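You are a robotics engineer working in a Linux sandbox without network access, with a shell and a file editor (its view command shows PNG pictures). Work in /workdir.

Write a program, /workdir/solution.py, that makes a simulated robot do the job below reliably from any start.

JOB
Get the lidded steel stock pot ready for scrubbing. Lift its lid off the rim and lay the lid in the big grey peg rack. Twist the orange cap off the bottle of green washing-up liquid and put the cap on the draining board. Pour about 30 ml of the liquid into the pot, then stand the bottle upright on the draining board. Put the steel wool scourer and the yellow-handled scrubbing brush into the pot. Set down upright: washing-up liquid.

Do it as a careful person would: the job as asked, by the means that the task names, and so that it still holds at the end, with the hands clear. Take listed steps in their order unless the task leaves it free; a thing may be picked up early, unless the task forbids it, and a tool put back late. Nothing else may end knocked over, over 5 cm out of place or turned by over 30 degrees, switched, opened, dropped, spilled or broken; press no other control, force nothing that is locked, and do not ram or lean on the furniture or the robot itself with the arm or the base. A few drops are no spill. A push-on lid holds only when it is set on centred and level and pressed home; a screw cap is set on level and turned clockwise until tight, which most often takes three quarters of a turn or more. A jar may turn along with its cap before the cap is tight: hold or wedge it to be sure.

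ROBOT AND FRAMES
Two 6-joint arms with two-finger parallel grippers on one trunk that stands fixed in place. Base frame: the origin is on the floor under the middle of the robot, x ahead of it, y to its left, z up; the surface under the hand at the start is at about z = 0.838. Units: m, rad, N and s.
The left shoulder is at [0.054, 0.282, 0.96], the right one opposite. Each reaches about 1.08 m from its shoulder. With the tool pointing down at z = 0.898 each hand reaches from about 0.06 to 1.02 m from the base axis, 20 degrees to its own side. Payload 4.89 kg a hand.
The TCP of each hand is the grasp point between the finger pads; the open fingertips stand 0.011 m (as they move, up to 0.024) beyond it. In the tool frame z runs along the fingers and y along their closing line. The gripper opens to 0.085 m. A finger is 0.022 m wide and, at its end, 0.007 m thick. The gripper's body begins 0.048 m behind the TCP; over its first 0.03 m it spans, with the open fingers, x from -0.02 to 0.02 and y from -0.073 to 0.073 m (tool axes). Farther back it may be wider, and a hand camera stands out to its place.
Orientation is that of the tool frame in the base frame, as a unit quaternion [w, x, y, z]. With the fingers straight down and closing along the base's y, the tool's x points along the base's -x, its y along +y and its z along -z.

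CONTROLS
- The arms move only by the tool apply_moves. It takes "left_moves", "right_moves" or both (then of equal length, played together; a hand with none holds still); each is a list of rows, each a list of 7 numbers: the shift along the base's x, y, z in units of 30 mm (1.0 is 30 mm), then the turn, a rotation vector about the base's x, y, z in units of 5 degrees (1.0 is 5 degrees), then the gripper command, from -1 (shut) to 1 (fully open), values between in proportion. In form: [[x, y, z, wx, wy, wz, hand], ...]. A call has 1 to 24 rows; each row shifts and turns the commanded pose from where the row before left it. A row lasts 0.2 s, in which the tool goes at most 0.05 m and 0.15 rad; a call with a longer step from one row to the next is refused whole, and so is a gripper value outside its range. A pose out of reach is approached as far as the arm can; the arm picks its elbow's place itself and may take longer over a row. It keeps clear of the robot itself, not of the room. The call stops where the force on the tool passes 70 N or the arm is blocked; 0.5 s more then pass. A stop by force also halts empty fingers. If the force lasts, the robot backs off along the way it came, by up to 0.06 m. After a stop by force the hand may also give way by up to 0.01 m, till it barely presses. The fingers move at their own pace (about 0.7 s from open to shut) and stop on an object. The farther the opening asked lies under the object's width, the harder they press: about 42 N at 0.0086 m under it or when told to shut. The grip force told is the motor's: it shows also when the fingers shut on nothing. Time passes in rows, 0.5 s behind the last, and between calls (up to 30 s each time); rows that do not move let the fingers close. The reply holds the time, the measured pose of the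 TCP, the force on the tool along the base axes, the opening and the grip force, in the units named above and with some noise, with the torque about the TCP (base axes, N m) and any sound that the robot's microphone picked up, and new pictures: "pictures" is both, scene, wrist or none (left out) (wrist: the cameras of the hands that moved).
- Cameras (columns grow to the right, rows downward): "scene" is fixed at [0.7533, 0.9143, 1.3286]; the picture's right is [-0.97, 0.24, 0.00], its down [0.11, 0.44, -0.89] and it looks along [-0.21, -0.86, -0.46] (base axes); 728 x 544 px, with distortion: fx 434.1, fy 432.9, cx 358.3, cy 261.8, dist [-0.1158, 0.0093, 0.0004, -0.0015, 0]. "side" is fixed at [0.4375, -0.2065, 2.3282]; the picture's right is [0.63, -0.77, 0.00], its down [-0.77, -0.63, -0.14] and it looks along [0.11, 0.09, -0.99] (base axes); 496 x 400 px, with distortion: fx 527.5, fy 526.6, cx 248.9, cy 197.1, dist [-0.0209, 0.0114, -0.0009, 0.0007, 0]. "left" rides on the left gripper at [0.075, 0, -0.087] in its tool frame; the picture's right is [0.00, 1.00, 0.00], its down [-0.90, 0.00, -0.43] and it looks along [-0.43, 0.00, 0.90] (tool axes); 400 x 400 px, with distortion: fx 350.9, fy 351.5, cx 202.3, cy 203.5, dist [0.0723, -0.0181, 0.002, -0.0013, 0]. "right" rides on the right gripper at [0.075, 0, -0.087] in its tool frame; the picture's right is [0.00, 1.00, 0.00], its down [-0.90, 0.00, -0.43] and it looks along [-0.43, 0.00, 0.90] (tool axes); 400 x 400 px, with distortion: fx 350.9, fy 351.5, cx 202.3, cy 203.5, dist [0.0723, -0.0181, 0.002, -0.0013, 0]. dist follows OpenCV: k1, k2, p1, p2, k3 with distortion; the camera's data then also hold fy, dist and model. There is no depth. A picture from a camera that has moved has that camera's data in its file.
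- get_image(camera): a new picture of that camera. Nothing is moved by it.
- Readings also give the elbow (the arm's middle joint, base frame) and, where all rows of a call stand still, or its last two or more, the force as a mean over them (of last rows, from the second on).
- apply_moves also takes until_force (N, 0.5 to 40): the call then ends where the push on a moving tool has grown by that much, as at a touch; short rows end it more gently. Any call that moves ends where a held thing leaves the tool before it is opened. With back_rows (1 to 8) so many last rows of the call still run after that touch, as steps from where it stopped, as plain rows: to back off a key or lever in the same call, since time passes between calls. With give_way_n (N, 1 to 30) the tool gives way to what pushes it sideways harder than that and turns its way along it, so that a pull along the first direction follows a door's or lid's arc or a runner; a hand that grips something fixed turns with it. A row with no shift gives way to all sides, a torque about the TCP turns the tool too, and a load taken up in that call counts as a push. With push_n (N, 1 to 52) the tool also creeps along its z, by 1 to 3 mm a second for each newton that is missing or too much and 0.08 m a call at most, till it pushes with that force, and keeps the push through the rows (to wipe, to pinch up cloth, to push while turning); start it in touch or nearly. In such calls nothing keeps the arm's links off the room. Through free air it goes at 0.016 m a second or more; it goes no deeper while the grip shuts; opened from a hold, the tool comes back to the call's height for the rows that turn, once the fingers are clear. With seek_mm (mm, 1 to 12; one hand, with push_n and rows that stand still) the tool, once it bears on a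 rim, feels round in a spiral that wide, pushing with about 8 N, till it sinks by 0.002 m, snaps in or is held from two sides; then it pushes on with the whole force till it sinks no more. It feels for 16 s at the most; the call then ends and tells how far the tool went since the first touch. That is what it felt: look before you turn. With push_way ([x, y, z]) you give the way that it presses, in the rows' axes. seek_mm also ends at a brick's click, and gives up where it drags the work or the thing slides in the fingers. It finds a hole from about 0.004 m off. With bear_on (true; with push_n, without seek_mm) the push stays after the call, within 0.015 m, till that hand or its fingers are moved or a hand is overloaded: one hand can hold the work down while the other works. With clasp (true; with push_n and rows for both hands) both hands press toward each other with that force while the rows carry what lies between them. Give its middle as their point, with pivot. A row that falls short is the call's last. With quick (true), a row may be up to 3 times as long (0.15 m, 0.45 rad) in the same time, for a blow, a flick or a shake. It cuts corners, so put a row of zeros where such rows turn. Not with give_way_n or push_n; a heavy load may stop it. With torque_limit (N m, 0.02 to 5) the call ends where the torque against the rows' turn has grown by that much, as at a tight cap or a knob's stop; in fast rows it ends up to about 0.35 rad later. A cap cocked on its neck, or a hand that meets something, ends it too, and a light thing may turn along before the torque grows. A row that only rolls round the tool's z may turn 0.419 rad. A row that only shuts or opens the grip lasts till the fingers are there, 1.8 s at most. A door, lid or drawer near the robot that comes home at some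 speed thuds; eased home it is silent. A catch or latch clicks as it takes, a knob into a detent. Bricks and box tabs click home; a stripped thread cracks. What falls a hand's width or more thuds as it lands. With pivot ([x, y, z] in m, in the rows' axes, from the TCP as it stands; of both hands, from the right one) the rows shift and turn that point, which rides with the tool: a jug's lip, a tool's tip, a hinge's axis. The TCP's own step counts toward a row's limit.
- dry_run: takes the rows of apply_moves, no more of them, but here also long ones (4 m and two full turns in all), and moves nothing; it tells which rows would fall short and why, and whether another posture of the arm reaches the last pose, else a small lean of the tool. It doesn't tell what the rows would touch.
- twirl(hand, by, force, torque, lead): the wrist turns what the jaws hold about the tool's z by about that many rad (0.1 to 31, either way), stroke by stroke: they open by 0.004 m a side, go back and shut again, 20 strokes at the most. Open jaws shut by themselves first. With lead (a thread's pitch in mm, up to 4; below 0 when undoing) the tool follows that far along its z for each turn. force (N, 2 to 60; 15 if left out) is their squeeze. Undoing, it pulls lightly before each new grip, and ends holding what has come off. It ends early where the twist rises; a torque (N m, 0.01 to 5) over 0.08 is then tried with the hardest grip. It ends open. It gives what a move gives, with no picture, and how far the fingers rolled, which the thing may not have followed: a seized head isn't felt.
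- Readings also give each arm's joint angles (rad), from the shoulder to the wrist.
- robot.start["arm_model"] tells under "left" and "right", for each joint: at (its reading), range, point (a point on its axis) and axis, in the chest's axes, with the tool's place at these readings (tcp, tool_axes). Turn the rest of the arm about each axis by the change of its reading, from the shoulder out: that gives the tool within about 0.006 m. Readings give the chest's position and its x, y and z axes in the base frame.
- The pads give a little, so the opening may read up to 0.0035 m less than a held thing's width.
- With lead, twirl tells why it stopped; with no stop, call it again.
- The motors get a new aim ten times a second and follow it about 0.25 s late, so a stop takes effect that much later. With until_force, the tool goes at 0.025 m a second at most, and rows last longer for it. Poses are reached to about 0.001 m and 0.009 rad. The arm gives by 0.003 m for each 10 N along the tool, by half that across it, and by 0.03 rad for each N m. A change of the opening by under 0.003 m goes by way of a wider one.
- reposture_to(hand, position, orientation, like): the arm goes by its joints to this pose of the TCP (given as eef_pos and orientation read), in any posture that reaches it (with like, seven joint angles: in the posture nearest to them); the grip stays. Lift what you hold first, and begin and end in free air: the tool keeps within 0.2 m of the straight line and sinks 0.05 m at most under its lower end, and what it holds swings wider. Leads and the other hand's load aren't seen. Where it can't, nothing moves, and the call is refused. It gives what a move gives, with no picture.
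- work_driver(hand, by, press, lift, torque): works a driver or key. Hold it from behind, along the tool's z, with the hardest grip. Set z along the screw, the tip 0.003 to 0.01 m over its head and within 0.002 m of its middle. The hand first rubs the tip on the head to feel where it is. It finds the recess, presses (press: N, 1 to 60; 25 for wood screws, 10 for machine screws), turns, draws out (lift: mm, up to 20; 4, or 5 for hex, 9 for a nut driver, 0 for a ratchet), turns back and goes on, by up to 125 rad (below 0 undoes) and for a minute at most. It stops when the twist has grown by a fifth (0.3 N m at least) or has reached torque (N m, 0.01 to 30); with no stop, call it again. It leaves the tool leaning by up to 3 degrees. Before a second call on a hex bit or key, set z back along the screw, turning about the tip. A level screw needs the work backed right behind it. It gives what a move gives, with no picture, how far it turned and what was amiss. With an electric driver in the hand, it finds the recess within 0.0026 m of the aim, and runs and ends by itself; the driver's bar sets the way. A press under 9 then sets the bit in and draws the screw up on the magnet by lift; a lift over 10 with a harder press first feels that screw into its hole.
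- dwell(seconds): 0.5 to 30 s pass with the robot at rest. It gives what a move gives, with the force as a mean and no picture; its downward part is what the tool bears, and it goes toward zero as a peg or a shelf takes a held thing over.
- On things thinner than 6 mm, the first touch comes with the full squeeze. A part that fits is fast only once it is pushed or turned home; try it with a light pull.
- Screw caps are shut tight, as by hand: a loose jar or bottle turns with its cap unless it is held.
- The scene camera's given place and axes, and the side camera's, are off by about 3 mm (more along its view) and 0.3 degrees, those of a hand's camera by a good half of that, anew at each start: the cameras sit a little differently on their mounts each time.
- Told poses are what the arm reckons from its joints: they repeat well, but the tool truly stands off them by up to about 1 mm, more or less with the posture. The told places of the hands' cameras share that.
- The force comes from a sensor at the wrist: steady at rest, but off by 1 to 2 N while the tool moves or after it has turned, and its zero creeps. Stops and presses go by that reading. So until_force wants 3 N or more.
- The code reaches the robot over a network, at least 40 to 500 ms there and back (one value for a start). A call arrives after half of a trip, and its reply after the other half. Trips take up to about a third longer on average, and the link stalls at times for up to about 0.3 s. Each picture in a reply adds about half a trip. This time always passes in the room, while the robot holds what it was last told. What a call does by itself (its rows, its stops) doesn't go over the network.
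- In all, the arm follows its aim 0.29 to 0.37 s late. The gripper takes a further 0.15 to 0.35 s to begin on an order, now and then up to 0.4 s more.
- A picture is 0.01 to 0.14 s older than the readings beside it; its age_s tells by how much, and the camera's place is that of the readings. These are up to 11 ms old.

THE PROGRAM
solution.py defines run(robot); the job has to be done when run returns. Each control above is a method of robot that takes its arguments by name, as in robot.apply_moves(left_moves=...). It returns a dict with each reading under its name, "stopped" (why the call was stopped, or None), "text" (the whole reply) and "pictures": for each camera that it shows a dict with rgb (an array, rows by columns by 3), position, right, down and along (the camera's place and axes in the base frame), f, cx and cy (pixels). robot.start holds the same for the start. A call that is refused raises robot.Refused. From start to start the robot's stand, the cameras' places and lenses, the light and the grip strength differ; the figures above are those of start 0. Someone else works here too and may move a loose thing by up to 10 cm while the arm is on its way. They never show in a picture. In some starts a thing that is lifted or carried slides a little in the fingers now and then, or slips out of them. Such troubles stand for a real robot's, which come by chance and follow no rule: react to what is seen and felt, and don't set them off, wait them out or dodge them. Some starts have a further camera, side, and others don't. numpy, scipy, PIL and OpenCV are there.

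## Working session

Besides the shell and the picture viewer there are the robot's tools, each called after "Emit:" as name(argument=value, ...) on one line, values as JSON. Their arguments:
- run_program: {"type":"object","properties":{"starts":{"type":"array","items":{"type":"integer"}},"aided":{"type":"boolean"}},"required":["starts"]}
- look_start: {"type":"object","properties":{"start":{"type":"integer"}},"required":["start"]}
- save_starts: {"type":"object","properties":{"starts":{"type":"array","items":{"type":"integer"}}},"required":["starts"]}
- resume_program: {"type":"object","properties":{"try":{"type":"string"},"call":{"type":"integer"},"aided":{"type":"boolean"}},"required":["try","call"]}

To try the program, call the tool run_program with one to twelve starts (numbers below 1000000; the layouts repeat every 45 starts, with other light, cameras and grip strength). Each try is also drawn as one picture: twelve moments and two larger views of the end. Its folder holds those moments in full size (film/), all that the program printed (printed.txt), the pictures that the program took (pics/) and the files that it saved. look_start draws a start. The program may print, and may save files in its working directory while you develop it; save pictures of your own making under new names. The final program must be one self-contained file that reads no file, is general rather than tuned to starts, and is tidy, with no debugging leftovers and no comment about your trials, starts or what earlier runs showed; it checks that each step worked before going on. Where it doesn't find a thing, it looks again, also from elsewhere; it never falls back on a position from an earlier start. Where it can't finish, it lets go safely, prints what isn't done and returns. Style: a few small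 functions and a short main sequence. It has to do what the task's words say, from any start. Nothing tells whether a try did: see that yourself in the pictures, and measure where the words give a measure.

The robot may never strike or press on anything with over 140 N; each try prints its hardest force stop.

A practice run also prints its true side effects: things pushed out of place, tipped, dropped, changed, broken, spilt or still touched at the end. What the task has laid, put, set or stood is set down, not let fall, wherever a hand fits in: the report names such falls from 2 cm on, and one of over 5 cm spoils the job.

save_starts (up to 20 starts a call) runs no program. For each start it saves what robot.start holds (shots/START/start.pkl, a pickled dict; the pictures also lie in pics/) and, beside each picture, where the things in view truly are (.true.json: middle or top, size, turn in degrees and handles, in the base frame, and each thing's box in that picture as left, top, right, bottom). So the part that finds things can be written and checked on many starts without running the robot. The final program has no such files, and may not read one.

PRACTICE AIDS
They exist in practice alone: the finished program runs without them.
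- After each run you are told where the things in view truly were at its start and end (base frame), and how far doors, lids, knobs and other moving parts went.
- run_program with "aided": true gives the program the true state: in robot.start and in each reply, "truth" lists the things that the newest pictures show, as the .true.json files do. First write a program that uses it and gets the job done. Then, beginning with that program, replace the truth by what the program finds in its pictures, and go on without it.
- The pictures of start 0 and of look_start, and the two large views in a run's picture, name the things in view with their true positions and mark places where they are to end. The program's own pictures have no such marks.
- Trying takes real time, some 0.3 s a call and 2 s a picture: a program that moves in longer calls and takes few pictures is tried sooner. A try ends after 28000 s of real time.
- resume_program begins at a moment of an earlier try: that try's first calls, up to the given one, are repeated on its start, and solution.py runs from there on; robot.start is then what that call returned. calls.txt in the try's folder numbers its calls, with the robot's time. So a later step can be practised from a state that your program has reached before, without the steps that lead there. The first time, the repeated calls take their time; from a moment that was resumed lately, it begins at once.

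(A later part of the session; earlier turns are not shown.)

```bash
cd /workdir; mkdir -p dev view; cat > dev/common.py <<'E'
import pickle, json, numpy as np, cv2, os
def load(i):
    s=pickle.load(open(f'/workdir/shots/{i}/start.pkl','rb'))
    d={}
    for c in s['pictures']:
        for t in json.load(open(f'/workdir/shots/{i}/pics/000_{c}.true.json'))['things']:
            d[t['name']]=t
    return s,d
def sheet(ims, cols, path, scale=1.0):
    h=max(i.shape[0] for i in ims); w=max(i.shape[1] for i in ims)
    rows=(len(ims)+cols-1)//cols
    S=np.zeros((rows*h,cols*w,3),np.uint8)
    for k,i in enumerate(ims):
        S[(k//cols)*h:(k//cols)*h+i.shape[0],(k%cols)*w:(k%cols)*w+i.shape[1]]=i
    if scale!=1: S=cv2.resize(S,None,fx=scale,fy=scale,interpolation=cv2.INTER_AREA if scale<1 else cv2.INTER_CUBIC)
    cv2.imwrite(path,S[:,:,::-1])
def label(im,t):
    im=np.ascontiguousarray(im).copy()
    cv2.putText(im,str(t),(5,20),cv2.FONT_HERSHEY_SIMPLEX,0.6,(0,0,0),3)
    cv2.putText(im,str(t),(5,20),cv2.FONT_HERSHEY_SIMPLEX,0.6,(255,255,0),1)
    return im
E
cd dev; python3 -c "
from common import *
D=[load(i) for i in range(20)]
for n in D[0][1]:
    print(n)
    for i,(s,d) in enumerate(D):
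        t=d.get(n); 
        if t: print('  ',i,{k:v for k,v in t.items() if k not in('name','box')})
print(set(n for s,d in D for n in d))
sheet([label(s['pictures']['scene']['rgb'],i) for i,(s,d) in enumerate(D[:9])],3,'../view/scenes.png',0.85)
sheet([label(s['pictures']['side']['rgb'],i) for i,(s,d) in enumerate(D[:12])],4,'../view/sides.png',1)
"
```

```text
stock pot lid
   0 {'centre': [0.596, 0.313, 0.768], 'size': [0.245, 0.245, 0.06], 'yaw': -90.0, 'tilt': 3, 'foot_top_z': [0.728, 0.808], 'handles': [[0.594, 0.312, 0.792]]}
   1 {'centre': [0.596, 0.413, 0.768], 'size': [0.245, 0.245, 0.06], 'yaw': -90.0, 'tilt': 3, 'foot_top_z': [0.728, 0.808], 'handles': [[0.594, 0.412, 0.792]]}
   2 {'centre': [0.596, 0.363, 0.768], 'size': [0.245, 0.245, 0.06], 'yaw': -90.0, 'tilt': 3, 'foot_top_z': [0.728, 0.808], 'handles': [[0.594, 0.362, 0.792]]}
   3 {'centre': [0.596, 0.313, 0.768], 'size': [0.245, 0.245, 0.06], 'yaw': -90.0, 'tilt': 3, 'foot_top_z': [0.728, 0.808], 'handles': [[0.594, 0.312, 0.792]]}
   4 {'centre': [0.596, 0.413, 0.768], 'size': [0.245, 0.245, 0.06], 'yaw': -90.0, 'tilt': 3, 'foot_top_z': [0.728, 0.808], 'handles': [[0.594, 0.412, 0.792]]}
   5 {'centre': [0.596, 0.363, 0.768], 'size': [0.245, 0.245, 0.06], 'yaw': -90.0, 'tilt': 3, 'foot_top_z': [0.728, 0.808], 'handles': [[0.594, 0.362, 0.792]]}
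   6 {'centre': [0.596, 0.313, 0.768], 'size': [0.245, 0.245, 0.06], 'yaw': -90.0, 'tilt': 3, 'foot_top_z': [0.728, 0.808], 'handles': [[0.594, 0.312, 0.792]]}
   7 {'centre': [0.596, 0.413, 0.768], 'size': [0.245, 0.245, 0.06], 'yaw': -90.0, 'tilt': 3, 'foot_top_z': [0.728, 0.808], 'handles': [[0.594, 0.412, 0.792]]}
   8 {'centre': [0.596, 0.363, 0.768], 'size': [0.245, 0.245, 0.06], 'yaw': -90.0, 'tilt': 3, 'foot_top_z': [0.728, 0.808], 'handles': [[0.594, 0.362, 0.792]]}
   9 {'centre': [0.596, 0.313, 0.768], 'size': [0.245, 0.245, 0.06], 'yaw': -90.0, 'tilt': 3, 'foot_top_z': [0.728, 0.808], 'handles': [[0.594, 0.312, 0.792]]}
   10 {'centre': [0.596, 0.413, 0.768], 'size': [0.245, 0.245, 0.06], 'yaw': -90.0, 'tilt': 3, 'foot_top_z': [0.728, 0.808], 'handles': [[0.594, 0.412, 0.792]]}
   11 {'centre': [0.596, 0.363, 0.768], 'size': [0.245, 0.245, 0.06], 'yaw': -90.0, 'tilt': 3, 'foot_top_z': [0.728, 0.808], 'handles': [[0.594, 0.362, 0.792]]}
   12 {'centre': [0.596, 0.313, 0.768], 'size': [0.245, 0.245, 0.06], 'yaw': -90.0, 'tilt': 3, 'foot_top_z': [0.728, 0.808], 'handles': [[0.594, 0.312, 0.792]]}
   13 {'centre': [0.596, 0.413, 0.768], 'size': [0.245, 0.245, 0.06], 'yaw': -90.0, 'tilt': 3, 'foot_top_z': [0.728, 0.808], 'handles': [[0.594, 0.412, 0.792]]}
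   14 {'centre': [0.596, 0.363, 0.768], 'size': [0.245, 0.245, 0.06], 'yaw': -90.0, 'tilt': 3, 'foot_top_z': [0.728, 0.808], 'handles': [[0.594, 0.362, 0.792]]}
   15 {'centre': [0.596, 0.313, 0.768], 'size': [0.245, 0.245, 0.06], 'yaw': -90.0, 'tilt': 3, 'foot_top_z': [0.728, 0.808], 'handles': [[0.594, 0.312, 0.792]]}
   16 {'centre': [0.596, 0.413, 0.768], 'size': [0.245, 0.245, 0.06], 'yaw': -90.0, 'tilt': 3, 'foot_top_z': [0.728, 0.808], 'handles': [[0.594, 0.412, 0.792]]}
   17 {'centre': [0.596, 0.363, 0.768], 'size': [0.245, 0.245, 0.06], 'yaw': -90.0, 'tilt': 3, 'foot_top_z': [0.728, 0.808], 'handles': [[0.594, 0.362, 0.792]]}
   18 {'centre': [0.596, 0.313, 0.768], 'size': [0.245, 0.245, 0.06], 'yaw': -90.0, 'tilt': 3, 'foot_top_z': [0.728, 0.808], 'handles': [[0.594, 0.312, 0.792]]}
   19 {'centre': [0.596, 0.413, 0.768], 'size': [0.245, 0.245, 0.06], 'yaw': -90.0, 'tilt': 3, 'foot_top_z': [0.728, 0.808], 'handles': [[0.594, 0.412, 0.792]]}
grey peg rack
   0 {'top': [0.634, -0.316, 0.852], 'size': [0.45, 0.45], 'yaw': -90.0}
   1 {'centre': [0.634, -0.216, 0.891], 'size': [0.5, 0.5, 0.102], 'yaw': -90.0, 'tilt': 0, 'foot_top_z': [0.84, 0.942], 'handles': [[0.634, 0.028, 0.934], [0.634, -0.46, 0.934], [0.39, -0.216, 0.934]]}
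   2 {'top': [0.634, -0.266, 0.852], 'size': [0.45, 0.45], 'yaw': -90.0}
   3 {'top': [0.634, -0.316, 0.852], 'size': [0.45, 0.45], 'yaw': -90.0}
   4 {'top': [0.634, -0.216, 0.852], 'size': [0.45, 0.45], 'yaw': -90.0}
   5 {'top': [0.634, -0.266, 0.852], 'size': [0.45, 0.45], 'yaw': -90.0}
   6 {'top': [0.634, -0.316, 0.852], 'size': [0.45, 0.45], 'yaw': -90.0}
   7 {'top': [0.634, -0.216, 0.852], 'size': [0.45, 0.45], 'yaw': -90.0}
   8 {'centre': [0.634, -0.266, 0.891], 'size': [0.5, 0.5, 0.102], 'yaw': -90.0, 'tilt': 0, 'foot_top_z': [0.84, 0.942], 'handles': [[0.634, -0.022, 0.934], [0.634, -0.51, 0.934], [0.39, -0.266, 0.934]]}
   9 {'top': [0.634, -0.316, 0.852], 'size': [0.45, 0.45], 'yaw': -90.0}
   10 {'top': [0.634, -0.216, 0.852], 'size': [0.45, 0.45], 'yaw': -90.0}
   11 {'centre': [0.634, -0.266, 0.891], 'size': [0.5, 0.5, 0.102], 'yaw': -90.0, 'tilt': 0, 'foot_top_z': [0.84, 0.942], 'handles': [[0.634, -0.022, 0.934], [0.634, -0.51, 0.934], [0.39, -0.266, 0.934]]}
   12 {'top': [0.634, -0.316, 0.852], 'size': [0.45, 0.45], 'yaw': -90.0}
   13 {'centre': [0.634, -0.216, 0.891], 'size': [0.5, 0.5, 0.102], 'yaw': -90.0, 'tilt': 0, 'foot_top_z': [0.84, 0.942], 'handles': [[0.634, 0.028, 0.934], [0.634, -0.46, 0.934], [0.39, -0.216, 0.934]]}
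   14 {'top': [0.634, -0.266, 0.852], 'size': [0.45, 0.45], 'yaw': -90.0}
   15 {'top': [0.634, -0.316, 0.852], 'size': [0.45, 0.45], 'yaw': -90.0}
   16 {'centre': [0.634, -0.216, 0.891], 'size': [0.5, 0.5, 0.102], 'yaw': -90.0, 'tilt': 0, 'foot_top_z': [0.84, 0.942], 'handles': [[0.634, 0.028, 0.934], [0.634, -0.46, 0.934], [0.39, -0.216, 0.934]]}
   17 {'top': [0.634, -0.266, 0.852], 'size': [0.45, 0.45], 'yaw': -90.0}
   18 {'top': [0.634, -0.316, 0.852], 'size': [0.45, 0.45], 'yaw': -90.0}
   19 {'centre': [0.634, -0.216, 0.891], 'size': [0.5, 0.5, 0.102], 'yaw': -90.0, 'tilt': 0, 'foot_top_z': [0.84, 0.942], 'handles': [[0.634, 0.028, 0.934], [0.634, -0.46, 0.934], [0.39, -0.216, 0.934]]}
washing-up liquid
   0 {'centre': [0.63, 0.01, 0.96], 'size': [0.086, 0.057, 0.241], 'yaw': -90.0, 'tilt': 0, 'foot_top_z': [0.84, 1.081]}
   1 {'centre': [0.63, 0.11, 0.96], 'size': [0.086, 0.057, 0.241], 'yaw': -90.0, 'tilt': 0, 'foot_top_z': [0.84, 1.081]}
   2 {'centre': [0.63, 0.06, 0.96], 'size': [0.086, 0.057, 0.241], 'yaw': -90.0, 'tilt': 0, 'foot_top_z': [0.84, 1.081]}
   3 {'centre': [0.63, 0.01, 0.96], 'size': [0.086, 0.057, 0.241], 'yaw': -90.0, 'tilt': 0, 'foot_top_z': [0.84, 1.081]}
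   4 {'centre': [0.63, 0.11, 0.96], 'size': [0.086, 0.057, 0.241], 'yaw': -90.0, 'tilt': 0, 'foot_top_z': [0.84, 1.081]}
   5 {'centre': [0.63, 0.06, 0.96], 'size': [0.086, 0.057, 0.241], 'yaw': -90.0, 'tilt': 0, 'foot_top_z': [0.84, 1.081]}
   6 {'centre': [0.63, 0.01, 0.96], 'size': [0.086, 0.057, 0.241], 'yaw': -90.0, 'tilt': 0, 'foot_top_z': [0.84, 1.081]}
   7 {'centre': [0.63, 0.11, 0.96], 'size': [0.086, 0.057, 0.241], 'yaw': -90.0, 'tilt': 0, 'foot_top_z': [0.84, 1.081]}
   8 {'centre': [0.63, 0.06, 0.96], 'size': [0.086, 0.057, 0.241], 'yaw': -90.0, 'tilt': 0, 'foot_top_z': [0.84, 1.081]}
   9 {'centre': [0.63, 0.01, 0.96], 'size': [0.086, 0.057, 0.241], 'yaw': -90.0, 'tilt': 0, 'foot_top_z': [0.84, 1.081]}
   10 {'centre': [0.63, 0.11, 0.96], 'size': [0.086, 0.057, 0.241], 'yaw': -90.0, 'tilt': 0, 'foot_top_z': [0.84, 1.081]}
   11 {'centre': [0.63, 0.06, 0.96], 'size': [0.086, 0.057, 0.241], 'yaw': -90.0, 'tilt': 0, 'foot_top_z': [0.84, 1.081]}
   12 {'centre': [0.63, 0.01, 0.96], 'size': [0.086, 0.057, 0.241], 'yaw': -90.0, 'tilt': 0, 'foot_top_z': [0.84, 1.081]}
   13 {'centre': [0.63, 0.11, 0.96], 'size': [0.086, 0.057, 0.241], 'yaw': -90.0, 'tilt': 0, 'foot_top_z': [0.84, 1.081]}
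   14 {'centre': [0.63, 0.06, 0.96], 'size': [0.086, 0.057, 0.241], 'yaw': -90.0, 'tilt': 0, 'foot_top_z': [0.84, 1.081]}
   15 {'centre': [0.63, 0.01, 0.96], 'size': [0.086, 0.057, 0.241], 'yaw': -90.0, 'tilt': 0, 'foot_top_z': [0.84, 1.081]}
   16 {'centre': [0.63, 0.11, 0.96], 'size': [0.086, 0.057, 0.241], 'yaw': -90.0, 'tilt': 0, 'foot_top_z': [0.84, 1.081]}
   17 {'centre': [0.63, 0.06, 0.96], 'size': [0.086, 0.057, 0.241], 'yaw': -90.0, 'tilt': 0, 'foot_top_z': [0.84, 1.081]}
   18 {'centre': [0.63, 0.01, 0.96], 'size': [0.086, 0.057, 0.241], 'yaw': -90.0, 'tilt': 0, 'foot_top_z': [0.84, 1.081]}
   19 {'centre': [0.63, 0.11, 0.96], 'size': [0.086, 0.057, 0.241], 'yaw': -90.0, 'tilt': 0, 'foot_top_z': [0.84, 1.081]}
stock pot
   0 {'centre': [0.604, 0.317, 0.65], 'size': [0.308, 0.243, 0.191], 'yaw': 0.0, 'tilt': 3, 'foot_top_z': [0.543, 0.757], 'handles': [[0.751, 0.315, 0.723], [0.451, 0.315, 0.707]]}
   1 {'centre': [0.604, 0.417, 0.65], 'size': [0.308, 0.243, 0.191], 'yaw': 0.0, 'tilt': 3, 'foot_top_z': [0.543, 0.757], 'handles': [[0.751, 0.415, 0.723], [0.451, 0.415, 0.707]]}
   2 {'centre': [0.604, 0.367, 0.65], 'size': [0.308, 0.243, 0.191], 'yaw': 0.0, 'tilt': 3, 'foot_top_z': [0.543, 0.757], 'handles': [[0.75, 0.365, 0.723], [0.451, 0.365, 0.707]]}
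   3 {'centre': [0.604, 0.317, 0.65], 'size': [0.308, 0.243, 0.191], 'yaw': 0.0, 'tilt': 3, 'foot_top_z': [0.543, 0.757], 'handles': [[0.75, 0.315, 0.723], [0.451, 0.315, 0.707]]}
   4 {'centre': [0.604, 0.417, 0.65], 'size': [0.308, 0.243, 0.191], 'yaw': 0.0, 'tilt': 3, 'foot_top_z': [0.543, 0.757], 'handles': [[0.751, 0.415, 0.723], [0.451, 0.415, 0.707]]}
   5 {'centre': [0.604, 0.367, 0.65], 'size': [0.308, 0.243, 0.191], 'yaw': 0.0, 'tilt': 3, 'foot_top_z': [0.543, 0.757], 'handles': [[0.751, 0.365, 0.723], [0.451, 0.365, 0.707]]}
   6 {'centre': [0.604, 0.317, 0.65], 'size': [0.308, 0.243, 0.191], 'yaw': 0.0, 'tilt': 3, 'foot_top_z': [0.543, 0.757], 'handles': [[0.751, 0.315, 0.723], [0.451, 0.315, 0.707]]}
   7 {'centre': [0.604, 0.417, 0.65], 'size': [0.308, 0.243, 0.191], 'yaw': 0.0, 'tilt': 3, 'foot_top_z': [0.543, 0.757], 'handles': [[0.751, 0.415, 0.723], [0.451, 0.415, 0.707]]}
   8 {'centre': [0.604, 0.367, 0.65], 'size': [0.308, 0.243, 0.191], 'yaw': 0.0, 'tilt': 3, 'foot_top_z': [0.543, 0.757], 'handles': [[0.75, 0.365, 0.723], [0.451, 0.365, 0.707]]}
   9 {'centre': [0.604, 0.317, 0.65], 'size': [0.308, 0.243, 0.191], 'yaw': 0.0, 'tilt': 3, 'foot_top_z': [0.543, 0.757], 'handles': [[0.75, 0.315, 0.723], [0.451, 0.315, 0.707]]}
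   10 {'centre': [0.604, 0.417, 0.65], 'size': [0.308, 0.243, 0.191], 'yaw': 0.0, 'tilt': 3, 'foot_top_z': [0.543, 0.757], 'handles': [[0.751, 0.415, 0.723], [0.451, 0.415, 0.707]]}
   11 {'centre': [0.604, 0.367, 0.65], 'size': [0.308, 0.243, 0.191], 'yaw': 0.0, 'tilt': 3, 'foot_top_z': [0.543, 0.757], 'handles': [[0.75, 0.365, 0.723], [0.451, 0.365, 0.707]]}
   12 {'centre': [0.604, 0.317, 0.65], 'size': [0.308, 0.243, 0.191], 'yaw': 0.0, 'tilt': 3, 'foot_top_z': [0.543, 0.757], 'handles': [[0.75, 0.315, 0.723], [0.451, 0.315, 0.707]]}
   13 {'centre': [0.604, 0.417, 0.65], 'size': [0.308, 0.243, 0.191], 'yaw': 0.0, 'tilt': 3, 'foot_top_z': [0.543, 0.757], 'handles': [[0.751, 0.415, 0.723], [0.451, 0.415, 0.707]]}
   14 {'centre': [0.604, 0.367, 0.65], 'size': [0.308, 0.243, 0.191], 'yaw': 0.0, 'tilt': 3, 'foot_top_z': [0.543, 0.757], 'handles': [[0.75, 0.365, 0.723], [0.451, 0.365, 0.707]]}
   15 {'centre': [0.604, 0.317, 0.65], 'size': [0.308, 0.243, 0.191], 'yaw': 0.0, 'tilt': 3, 'foot_top_z': [0.543, 0.757], 'handles': [[0.75, 0.315, 0.723], [0.451, 0.315, 0.707]]}
   16 {'centre': [0.604, 0.417, 0.65], 'size': [0.308, 0.243, 0.191], 'yaw': 0.0, 'tilt': 3, 'foot_top_z': [0.543, 0.757], 'handles': [[0.751, 0.415, 0.723], [0.451, 0.415, 0.707]]}
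   17 {'centre': [0.604, 0.367, 0.65], 'size': [0.308, 0.243, 0.191], 'yaw': 0.0, 'tilt': 3, 'foot_top_z': [0.543, 0.757], 'handles': [[0.751, 0.365, 0.723], [0.451, 0.365, 0.707]]}
   18 {'centre': [0.604, 0.317, 0.65], 'size': [0.308, 0.243, 0.191], 'yaw': 0.0, 'tilt': 3, 'foot_top_z': [0.543, 0.757], 'handles': [[0.75, 0.315, 0.723], [0.451, 0.315, 0.707]]}
   19 {'centre': [0.604, 0.417, 0.65], 'size': [0.308, 0.243, 0.191], 'yaw': 0.0, 'tilt': 3, 'foot_top_z': [0.543, 0.757], 'handles': [[0.75, 0.415, 0.723], [0.451, 0.415, 0.707]]}
draining board
   0 {'top': [0.64, -0.25, 0.84], 'size': [0.6, 0.44], 'yaw': -90.0}
   1 {'top': [0.64, -0.15, 0.84], 'size': [0.6, 0.44], 'yaw': -90.0}
   2 {'top': [0.64, -0.2, 0.84], 'size': [0.6, 0.44], 'yaw': -90.0}
   3 {'top': [0.64, -0.25, 0.84], 'size': [0.6, 0.44], 'yaw': -90.0}
   4 {'top': [0.64, -0.15, 0.84], 'size': [0.6, 0.44], 'yaw': -90.0}
   5 {'top': [0.64, -0.2, 0.84], 'size': [0.6, 0.44], 'yaw': -90.0}
   6 {'top': [0.64, -0.25, 0.84], 'size': [0.6, 0.44], 'yaw': -90.0}
   7 {'top': [0.64, -0.15, 0.84], 'size': [0.6, 0.44], 'yaw': -90.0}
   8 {'top': [0.64, -0.2, 0.84], 'size': [0.6, 0.44], 'yaw': -90.0}
   9 {'top': [0.64, -0.25, 0.84], 'size': [0.6, 0.44], 'yaw': -90.0}
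   10 {'top': [0.64, -0.15, 0.84], 'size': [0.6, 0.44], 'yaw': -90.0}
   11 {'top': [0.64, -0.2, 0.84], 'size': [0.6, 0.44], 'yaw': -90.0}
   12 {'top': [0.64, -0.25, 0.84], 'size': [0.6, 0.44], 'yaw': -90.0}
   13 {'top': [0.64, -0.15, 0.84], 'size': [0.6, 0.44], 'yaw': -90.0}
   14 {'top': [0.64, -0.2, 0.84], 'size': [0.6, 0.44], 'yaw': -90.0}
   15 {'top': [0.64, -0.25, 0.84], 'size': [0.6, 0.44], 'yaw': -90.0}
   16 {'top': [0.64, -0.15, 0.84], 'size': [0.6, 0.44], 'yaw': -90.0}
   17 {'top': [0.64, -0.2, 0.84], 'size': [0.6, 0.44], 'yaw': -90.0}
   18 {'top': [0.64, -0.25, 0.84], 'size': [0.6, 0.44], 'yaw': -90.0}
   19 {'top': [0.64, -0.15, 0.84], 'size': [0.6, 0.44], 'yaw': -90.0}
steel wool scourer
   0 {'centre': [0.8, 0.01, 0.854], 'size': [0.112, 0.066, 0.029], 'yaw': 0.0, 'tilt': 0, 'foot_top_z': [0.84, 0.869]}
   1 {'centre': [0.8, 0.11, 0.854], 'size': [0.112, 0.066, 0.029], 'yaw': 0.0, 'tilt': 0, 'foot_top_z': [0.84, 0.869]}
   2 {'centre': [0.8, 0.06, 0.854], 'size': [0.112, 0.066, 0.029], 'yaw': 0.0, 'tilt': 0, 'foot_top_z': [0.84, 0.869]}
   3 {'centre': [0.8, 0.01, 0.854], 'size': [0.112, 0.066, 0.029], 'yaw': 0.0, 'tilt': 0, 'foot_top_z': [0.84, 0.869]}
   4 {'centre': [0.8, 0.11, 0.854], 'size': [0.112, 0.066, 0.029], 'yaw': 0.0, 'tilt': 0, 'foot_top_z': [0.84, 0.869]}
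   5 {'centre': [0.8, 0.06, 0.854], 'size': [0.112, 0.066, 0.029], 'yaw': 0.0, 'tilt': 0, 'foot_top_z': [0.84, 0.869]}
   6 {'centre': [0.8, 0.01, 0.854], 'size': [0.112, 0.066, 0.029], 'yaw': 0.0, 'tilt': 0, 'foot_top_z': [0.84, 0.869]}
   7 {'centre': [0.8, 0.11, 0.854], 'size': [0.112, 0.066, 0.029], 'yaw': 0.0, 'tilt': 0, 'foot_top_z': [0.84, 0.869]}
   8 {'centre': [0.8, 0.06, 0.854], 'size': [0.112, 0.066, 0.029], 'yaw': 0.0, 'tilt': 0, 'foot_top_z': [0.84, 0.869]}
   9 {'centre': [0.8, 0.01, 0.854], 'size': [0.112, 0.066, 0.029], 'yaw': 0.0, 'tilt': 0, 'foot_top_z': [0.84, 0.869]}
   10 {'centre': [0.8, 0.11, 0.854], 'size': [0.112, 0.066, 0.029], 'yaw': 0.0, 'tilt': 0, 'foot_top_z': [0.84, 0.869]}
   11 {'centre': [0.8, 0.06, 0.854], 'size': [0.112, 0.066, 0.029], 'yaw': 0.0, 'tilt': 0, 'foot_top_z': [0.84, 0.869]}
   12 {'centre': [0.8, 0.01, 0.854], 'size': [0.112, 0.066, 0.029], 'yaw': 0.0, 'tilt': 0, 'foot_top_z': [0.84, 0.869]}
   13 {'centre': [0.8, 0.11, 0.854], 'size': [0.112, 0.066, 0.029], 'yaw': 0.0, 'tilt': 0, 'foot_top_z': [0.84, 0.869]}
   14 {'centre': [0.8, 0.06, 0.854], 'size': [0.112, 0.066, 0.029], 'yaw': 0.0, 'tilt': 0, 'foot_top_z': [0.84, 0.869]}
   15 {'centre': [0.8, 0.01, 0.854], 'size': [0.112, 0.066, 0.029], 'yaw': 0.0, 'tilt': 0, 'foot_top_z': [0.84, 0.869]}
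   16 {'centre': [0.8, 0.11, 0.854], 'size': [0.112, 0.066, 0.029], 'yaw': 0.0, 'tilt': 0, 'foot_top_z': [0.84, 0.869]}
   17 {'centre': [0.8, 0.06, 0.854], 'size': [0.112, 0.066, 0.029], 'yaw': 0.0, 'tilt': 0, 'foot_top_z': [0.84, 0.869]}
   18 {'centre': [0.8, 0.01, 0.854], 'size': [0.112, 0.066, 0.029], 'yaw': 0.0, 'tilt': 0, 'foot_top_z': [0.84, 0.869]}
   19 {'centre': [0.8, 0.11, 0.854], 'size': [0.112, 0.066, 0.029], 'yaw': 0.0, 'tilt': 0, 'foot_top_z': [0.84, 0.869]}
scrubbing brush
   0 {'centre': [0.76, -0.417, 0.967], 'size': [0.163, 0.063, 0.084], 'yaw': -90.0, 'tilt': 0, 'foot_top_z': [0.925, 1.009], 'handles': [[0.76, -0.407, 1.0]]}
   1 {'centre': [0.76, -0.317, 0.967], 'size': [0.163, 0.063, 0.084], 'yaw': -90.0, 'tilt': 0, 'foot_top_z': [0.925, 1.009], 'handles': [[0.76, -0.307, 1.0]]}
   2 {'centre': [0.76, -0.367, 0.967], 'size': [0.163, 0.063, 0.084], 'yaw': -90.0, 'tilt': 0, 'foot_top_z': [0.925, 1.009], 'handles': [[0.76, -0.357, 1.0]]}
   3 {'centre': [0.76, -0.417, 0.967], 'size': [0.163, 0.063, 0.084], 'yaw': -90.0, 'tilt': 0, 'foot_top_z': [0.925, 1.009], 'handles': [[0.76, -0.407, 1.0]]}
   4 {'centre': [0.76, -0.317, 0.967], 'size': [0.163, 0.063, 0.084], 'yaw': -90.0, 'tilt': 0, 'foot_top_z': [0.925, 1.009], 'handles': [[0.76, -0.307, 1.0]]}
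   5 {'centre': [0.76, -0.367, 0.967], 'size': [0.163, 0.063, 0.084], 'yaw': -90.0, 'tilt': 0, 'foot_top_z': [0.925, 1.009], 'handles': [[0.76, -0.357, 1.0]]}
   6 {'centre': [0.76, -0.417, 0.967], 'size': [0.163, 0.063, 0.084], 'yaw': -90.0, 'tilt': 0, 'foot_top_z': [0.925, 1.009], 'handles': [[0.76, -0.407, 1.0]]}
   7 {'centre': [0.76, -0.317, 0.967], 'size': [0.163, 0.063, 0.084], 'yaw': -90.0, 'tilt': 0, 'foot_top_z': [0.925, 1.009], 'handles': [[0.76, -0.307, 1.0]]}
   8 {'centre': [0.76, -0.367, 0.967], 'size': [0.163, 0.063, 0.084], 'yaw': -90.0, 'tilt': 0, 'foot_top_z': [0.925, 1.009], 'handles': [[0.76, -0.357, 1.0]]}
   9 {'centre': [0.76, -0.417, 0.967], 'size': [0.163, 0.063, 0.084], 'yaw': -90.0, 'tilt': 0, 'foot_top_z': [0.925, 1.009], 'handles': [[0.76, -0.407, 1.0]]}
   10 {'centre': [0.76, -0.317, 0.967], 'size': [0.163, 0.063, 0.084], 'yaw': -90.0, 'tilt': 0, 'foot_top_z': [0.925, 1.009], 'handles': [[0.76, -0.307, 1.0]]}
   11 {'centre': [0.76, -0.367, 0.967], 'size': [0.163, 0.063, 0.084], 'yaw': -90.0, 'tilt': 0, 'foot_top_z': [0.925, 1.009], 'handles': [[0.76, -0.357, 1.0]]}
   12 {'centre': [0.76, -0.417, 0.967], 'size': [0.163, 0.063, 0.084], 'yaw': -90.0, 'tilt': 0, 'foot_top_z': [0.925, 1.009], 'handles': [[0.76, -0.407, 1.0]]}
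   13 {'centre': [0.76, -0.317, 0.967], 'size': [0.163, 0.063, 0.084], 'yaw': -90.0, 'tilt': 0, 'foot_top_z': [0.925, 1.009], 'handles': [[0.76, -0.307, 1.0]]}
   14 {'centre': [0.76, -0.367, 0.967], 'size': [0.163, 0.063, 0.084], 'yaw': -90.0, 'tilt': 0, 'foot_top_z': [0.925, 1.009], 'handles': [[0.76, -0.357, 1.0]]}
   15 {'centre': [0.76, -0.417, 0.967], 'size': [0.163, 0.063, 0.084], 'yaw': -90.0, 'tilt': 0, 'foot_top_z': [0.925, 1.009], 'handles': [[0.76, -0.407, 1.0]]}
   16 {'centre': [0.76, -0.317, 0.967], 'size': [0.163, 0.063, 0.084], 'yaw': -90.0, 'tilt': 0, 'foot_top_z': [0.925, 1.009], 'handles': [[0.76, -0.307, 1.0]]}
   17 {'centre': [0.76, -0.367, 0.967], 'size': [0.163, 0.063, 0.084], 'yaw': -90.0, 'tilt': 0, 'foot_top_z': [0.925, 1.009], 'handles': [[0.76, -0.357, 1.0]]}
   18 {'centre': [0.76, -0.417, 0.967], 'size': [0.163, 0.063, 0.084], 'yaw': -90.0, 'tilt': 0, 'foot_top_z': [0.925, 1.009], 'handles': [[0.76, -0.407, 1.0]]}
   19 {'centre': [0.76, -0.317, 0.967], 'size': [0.163, 0.063, 0.084], 'yaw': -90.0, 'tilt': 0, 'foot_top_z': [0.925, 1.009], 'handles': [[0.76, -0.307, 1.0]]}
lid
   0 {'centre': [0.63, 0.01, 1.071], 'size': [0.033, 0.033, 0.026], 'yaw': -90.0, 'tilt': 0, 'foot_top_z': [1.058, 1.084]}
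   1 {'centre': [0.63, 0.11, 1.071], 'size': [0.033, 0.033, 0.026], 'yaw': -90.0, 'tilt': 0, 'foot_top_z': [1.058, 1.084]}
   2 {'centre': [0.63, 0.06, 1.071], 'size': [0.033, 0.033, 0.026], 'yaw': -90.0, 'tilt': 0, 'foot_top_z': [1.058, 1.084]}
   3 {'centre': [0.63, 0.01, 1.071], 'size': [0.033, 0.033, 0.026], 'yaw': -90.0, 'tilt': 0, 'foot_top_z': [1.058, 1.084]}
   4 {'centre': [0.63, 0.11, 1.071], 'size': [0.033, 0.033, 0.026], 'yaw': -90.0, 'tilt': 0, 'foot_top_z': [1.058, 1.084]}
   5 {'centre': [0.63, 0.06, 1.071], 'size': [0.033, 0.033, 0.026], 'yaw': -90.0, 'tilt': 0, 'foot_top_z': [1.058, 1.084]}
   6 {'centre': [0.63, 0.01, 1.071], 'size': [0.033, 0.033, 0.026], 'yaw': -90.0, 'tilt': 0, 'foot_top_z': [1.058, 1.084]}
   7 {'centre': [0.63, 0.11, 1.071], 'size': [0.033, 0.033, 0.026], 'yaw': -90.0, 'tilt': 0, 'foot_top_z': [1.058, 1.084]}
   8 {'centre': [0.63, 0.06, 1.071], 'size': [0.033, 0.033, 0.026], 'yaw': -90.0, 'tilt': 0, 'foot_top_z': [1.058, 1.084]}
   9 {'centre': [0.63, 0.01, 1.071], 'size': [0.033, 0.033, 0.026], 'yaw': -90.0, 'tilt': 0, 'foot_top_z': [1.058, 1.084]}
   10 {'centre': [0.63, 0.11, 1.071], 'size': [0.033, 0.033, 0.026], 'yaw': -90.0, 'tilt': 0, 'foot_top_z': [1.058, 1.084]}
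   11 {'centre': [0.63, 0.06, 1.071], 'size': [0.033, 0.033, 0.026], 'yaw': -90.0, 'tilt': 0, 'foot_top_z': [1.058, 1.084]}
   12 {'centre': [0.63, 0.01, 1.071], 'size': [0.033, 0.033, 0.026], 'yaw': -90.0, 'tilt': 0, 'foot_top_z': [1.058, 1.084]}
   13 {'centre': [0.63, 0.11, 1.071], 'size': [0.033, 0.033, 0.026], 'yaw': -90.0, 'tilt': 0, 'foot_top_z': [1.058, 1.084]}
   14 {'centre': [0.63, 0.06, 1.071], 'size': [0.033, 0.033, 0.026], 'yaw': -90.0, 'tilt': 0, 'foot_top_z': [1.058, 1.084]}
   15 {'centre': [0.63, 0.01, 1.071], 'size': [0.033, 0.033, 0.026], 'yaw': -90.0, 'tilt': 0, 'foot_top_z': [1.058, 1.084]}
   16 {'centre': [0.63, 0.11, 1.071], 'size': [0.033, 0.033, 0.026], 'yaw': -90.0, 'tilt': 0, 'foot_top_z': [1.058, 1.084]}
   17 {'centre': [0.63, 0.06, 1.071], 'size': [0.033, 0.033, 0.026], 'yaw': -90.0, 'tilt': 0, 'foot_top_z': [1.058, 1.084]}
   18 {'centre': [0.63, 0.01, 1.071], 'size': [0.033, 0.033, 0.026], 'yaw': -90.0, 'tilt': 0, 'foot_top_z': [1.058, 1.084]}
   19 {'centre': [0.63, 0.11, 1.071], 'size': [0.033, 0.033, 0.026], 'yaw': -90.0, 'tilt': 0, 'foot_top_z': [1.058, 1.084]}
{'lid', 'draining board', 'washing-up liquid', 'steel wool scourer', 'grey peg rack', 'stock pot', 'stock pot lid', 'scrubbing brush'}
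```

View /workdir/view/scenes.png

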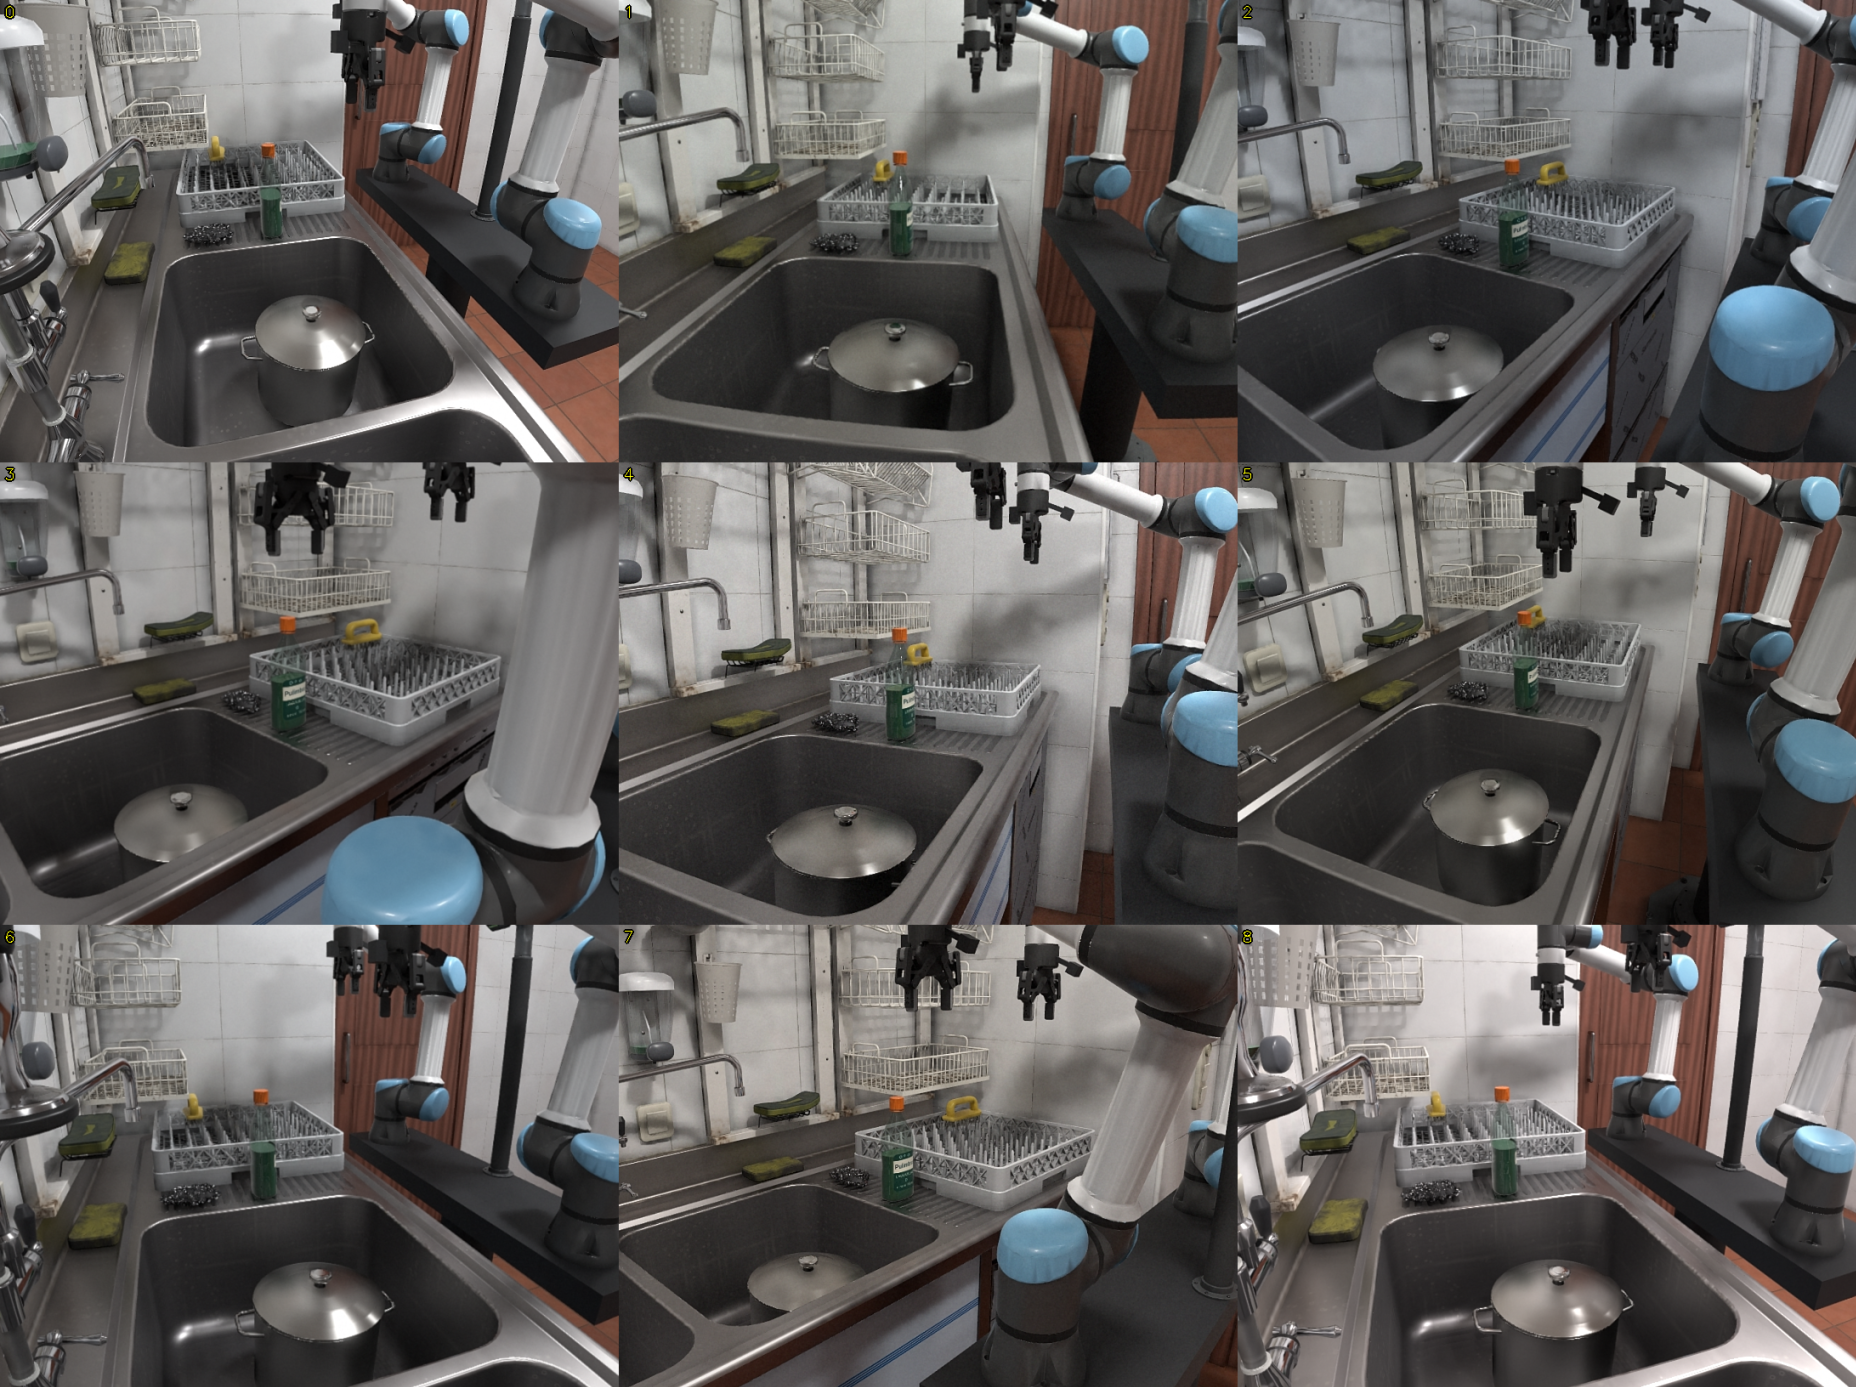

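View /workdir/view/sides.png

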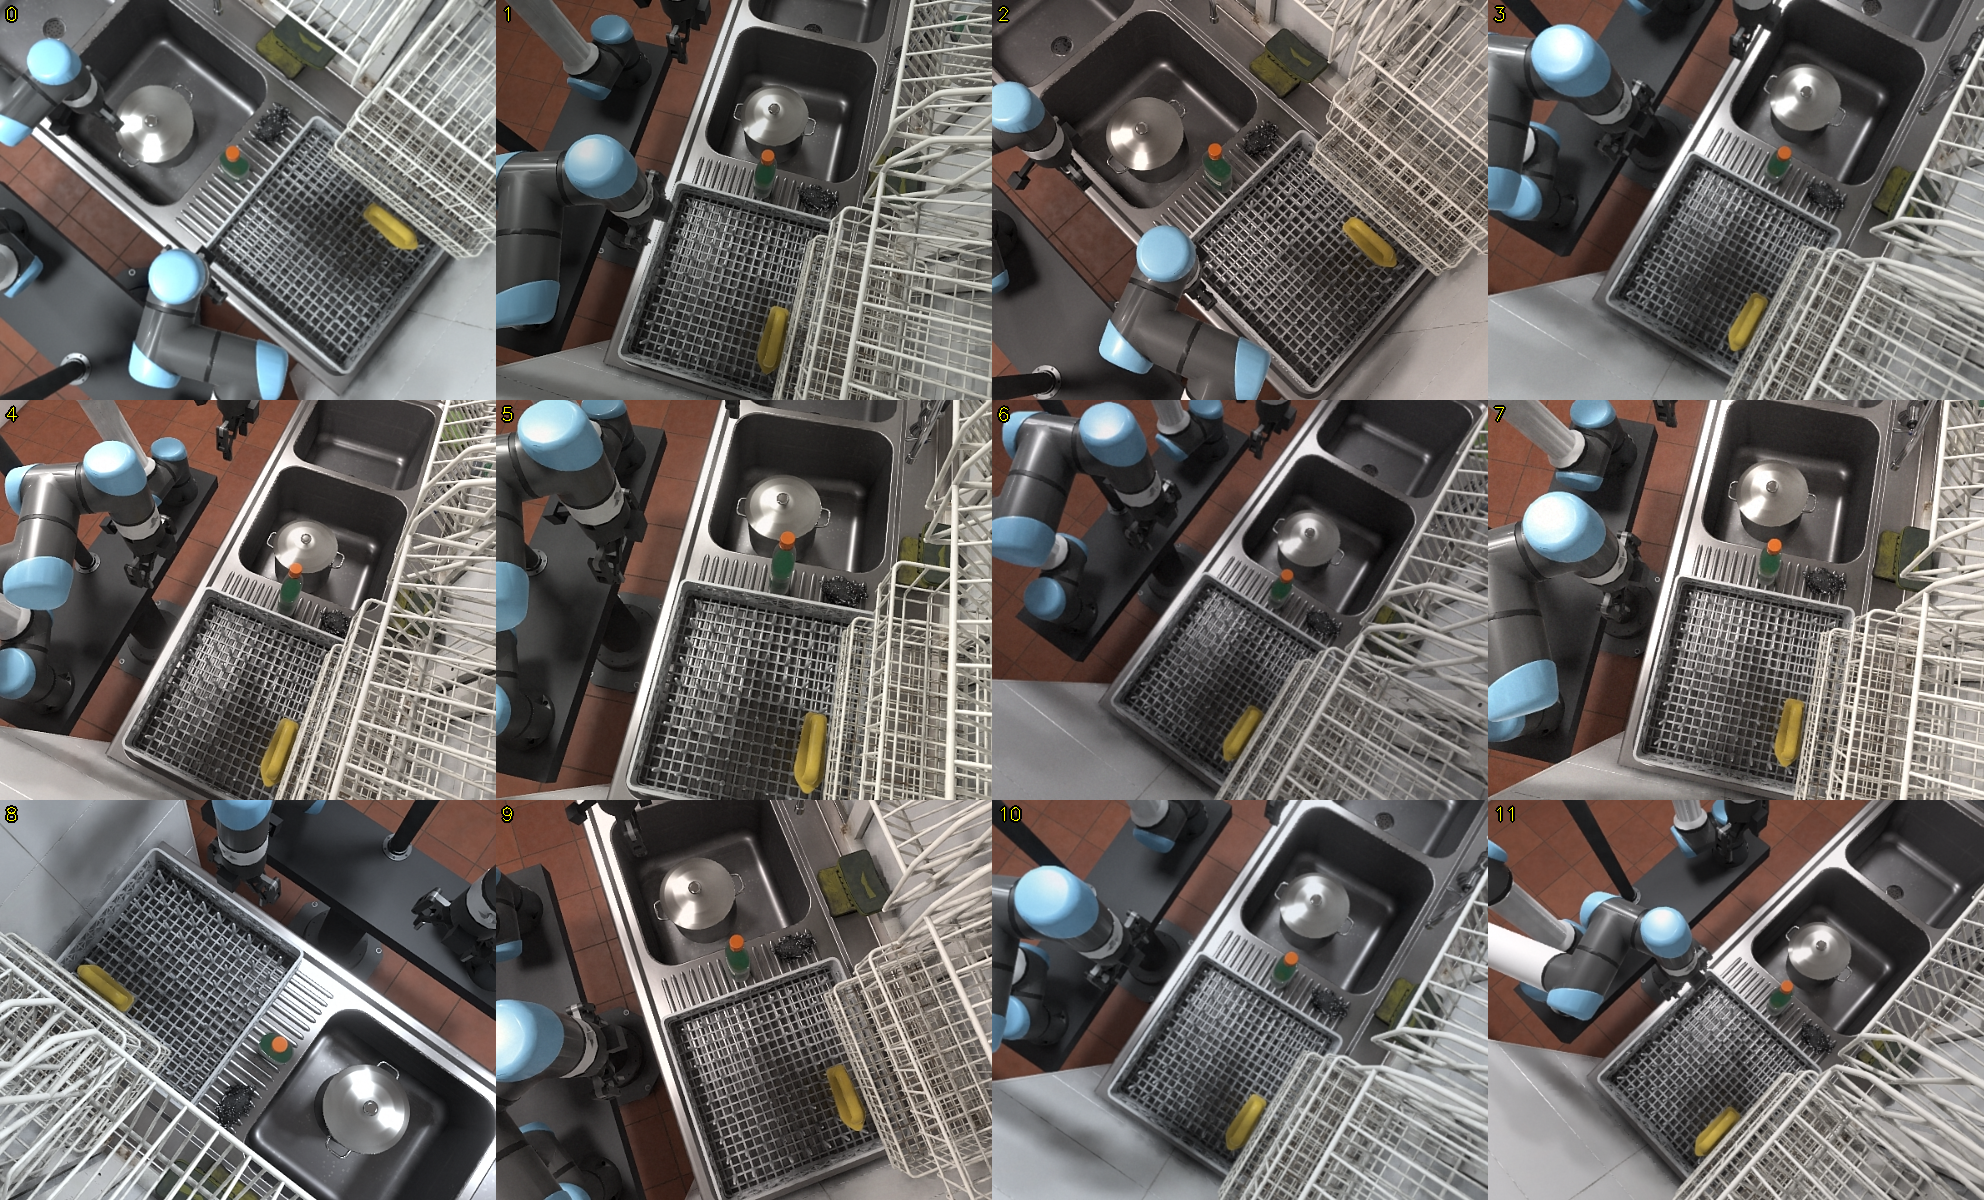

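```bash
cd /workdir/dev; cat >> common.py <<'E'
def project(cam,P):
    P=np.atleast_2d(np.asarray(P,float))-cam['position']
    x=P@np.asarray(cam['right']);y=P@np.asarray(cam['down']);z=P@np.asarray(cam['along'])
    x=x/z;y=y/z;k1,k2,p1,p2,k3=cam.get('dist',[0]*5);r=x*x+y*y
    g=1+k1*r+k2*r*r+k3*r**3
    xd=x*g+2*p1*x*y+p2*(r+2*x*x);yd=y*g+p1*(r+2*y*y)+2*p2*x*y
    return np.stack([cam['f']*xd+cam['cx'],cam.get('fy',cam['f'])*yd+cam['cy']],1)
def rays(cam,uv):
    K=np.array([[cam['f'],0,cam['cx']],[0,cam.get('fy',cam['f']),cam['cy']],[0,0,1]])
    n=cv2.undistortPoints(np.asarray(uv,float).reshape(-1,1,2),K,np.asarray(cam.get('dist',[0]*5),float)).reshape(-1,2)
    d=n[:,:1]*np.asarray(cam['right'])+n[:,1:]*np.asarray(cam['down'])+np.asarray(cam['along'])
    return d/np.linalg.norm(d,axis=1,keepdims=True)
def onplane(cam,uv,z,ax=2):
    d=rays(cam,uv);p=np.asarray(cam['position'])
    return p+d*((z-p[ax])/d[:,ax])[:,None]
def tri(obs):
    A=np.zeros((3,3));b=np.zeros(3)
    for cam,uv in obs:
        d=rays(cam,uv)[0];M=np.eye(3)-np.outer(d,d);A+=M;b+=M@np.asarray(cam['position'])
    return np.linalg.solve(A,b)
def crop(cam,P,r,size=400):
    u,v=project(cam,P)[0];d=np.linalg.norm(np.asarray(P)-cam['position']);h=r/d*cam['f']
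    s=size/(2*h);M=np.array([[s,0,size/2-s*u],[0,s,size/2-s*v]])
    return cv2.warpAffine(cam['rgb'],M,(size,size),flags=cv2.INTER_CUBIC)
E
python3 -c "
from common import *
ims=[]
for n,r in (('washing-up liquid',.15),('scrubbing brush',.11),('stock pot lid',.07)):
  for i in (2,3,13,6):
    s,d=load(i)
    ims.append(crop(s['pictures']['scene'],d[n]['centre'],r))
sheet(ims,4,'../view/crops.png')
"
```

```text
(no output)
```

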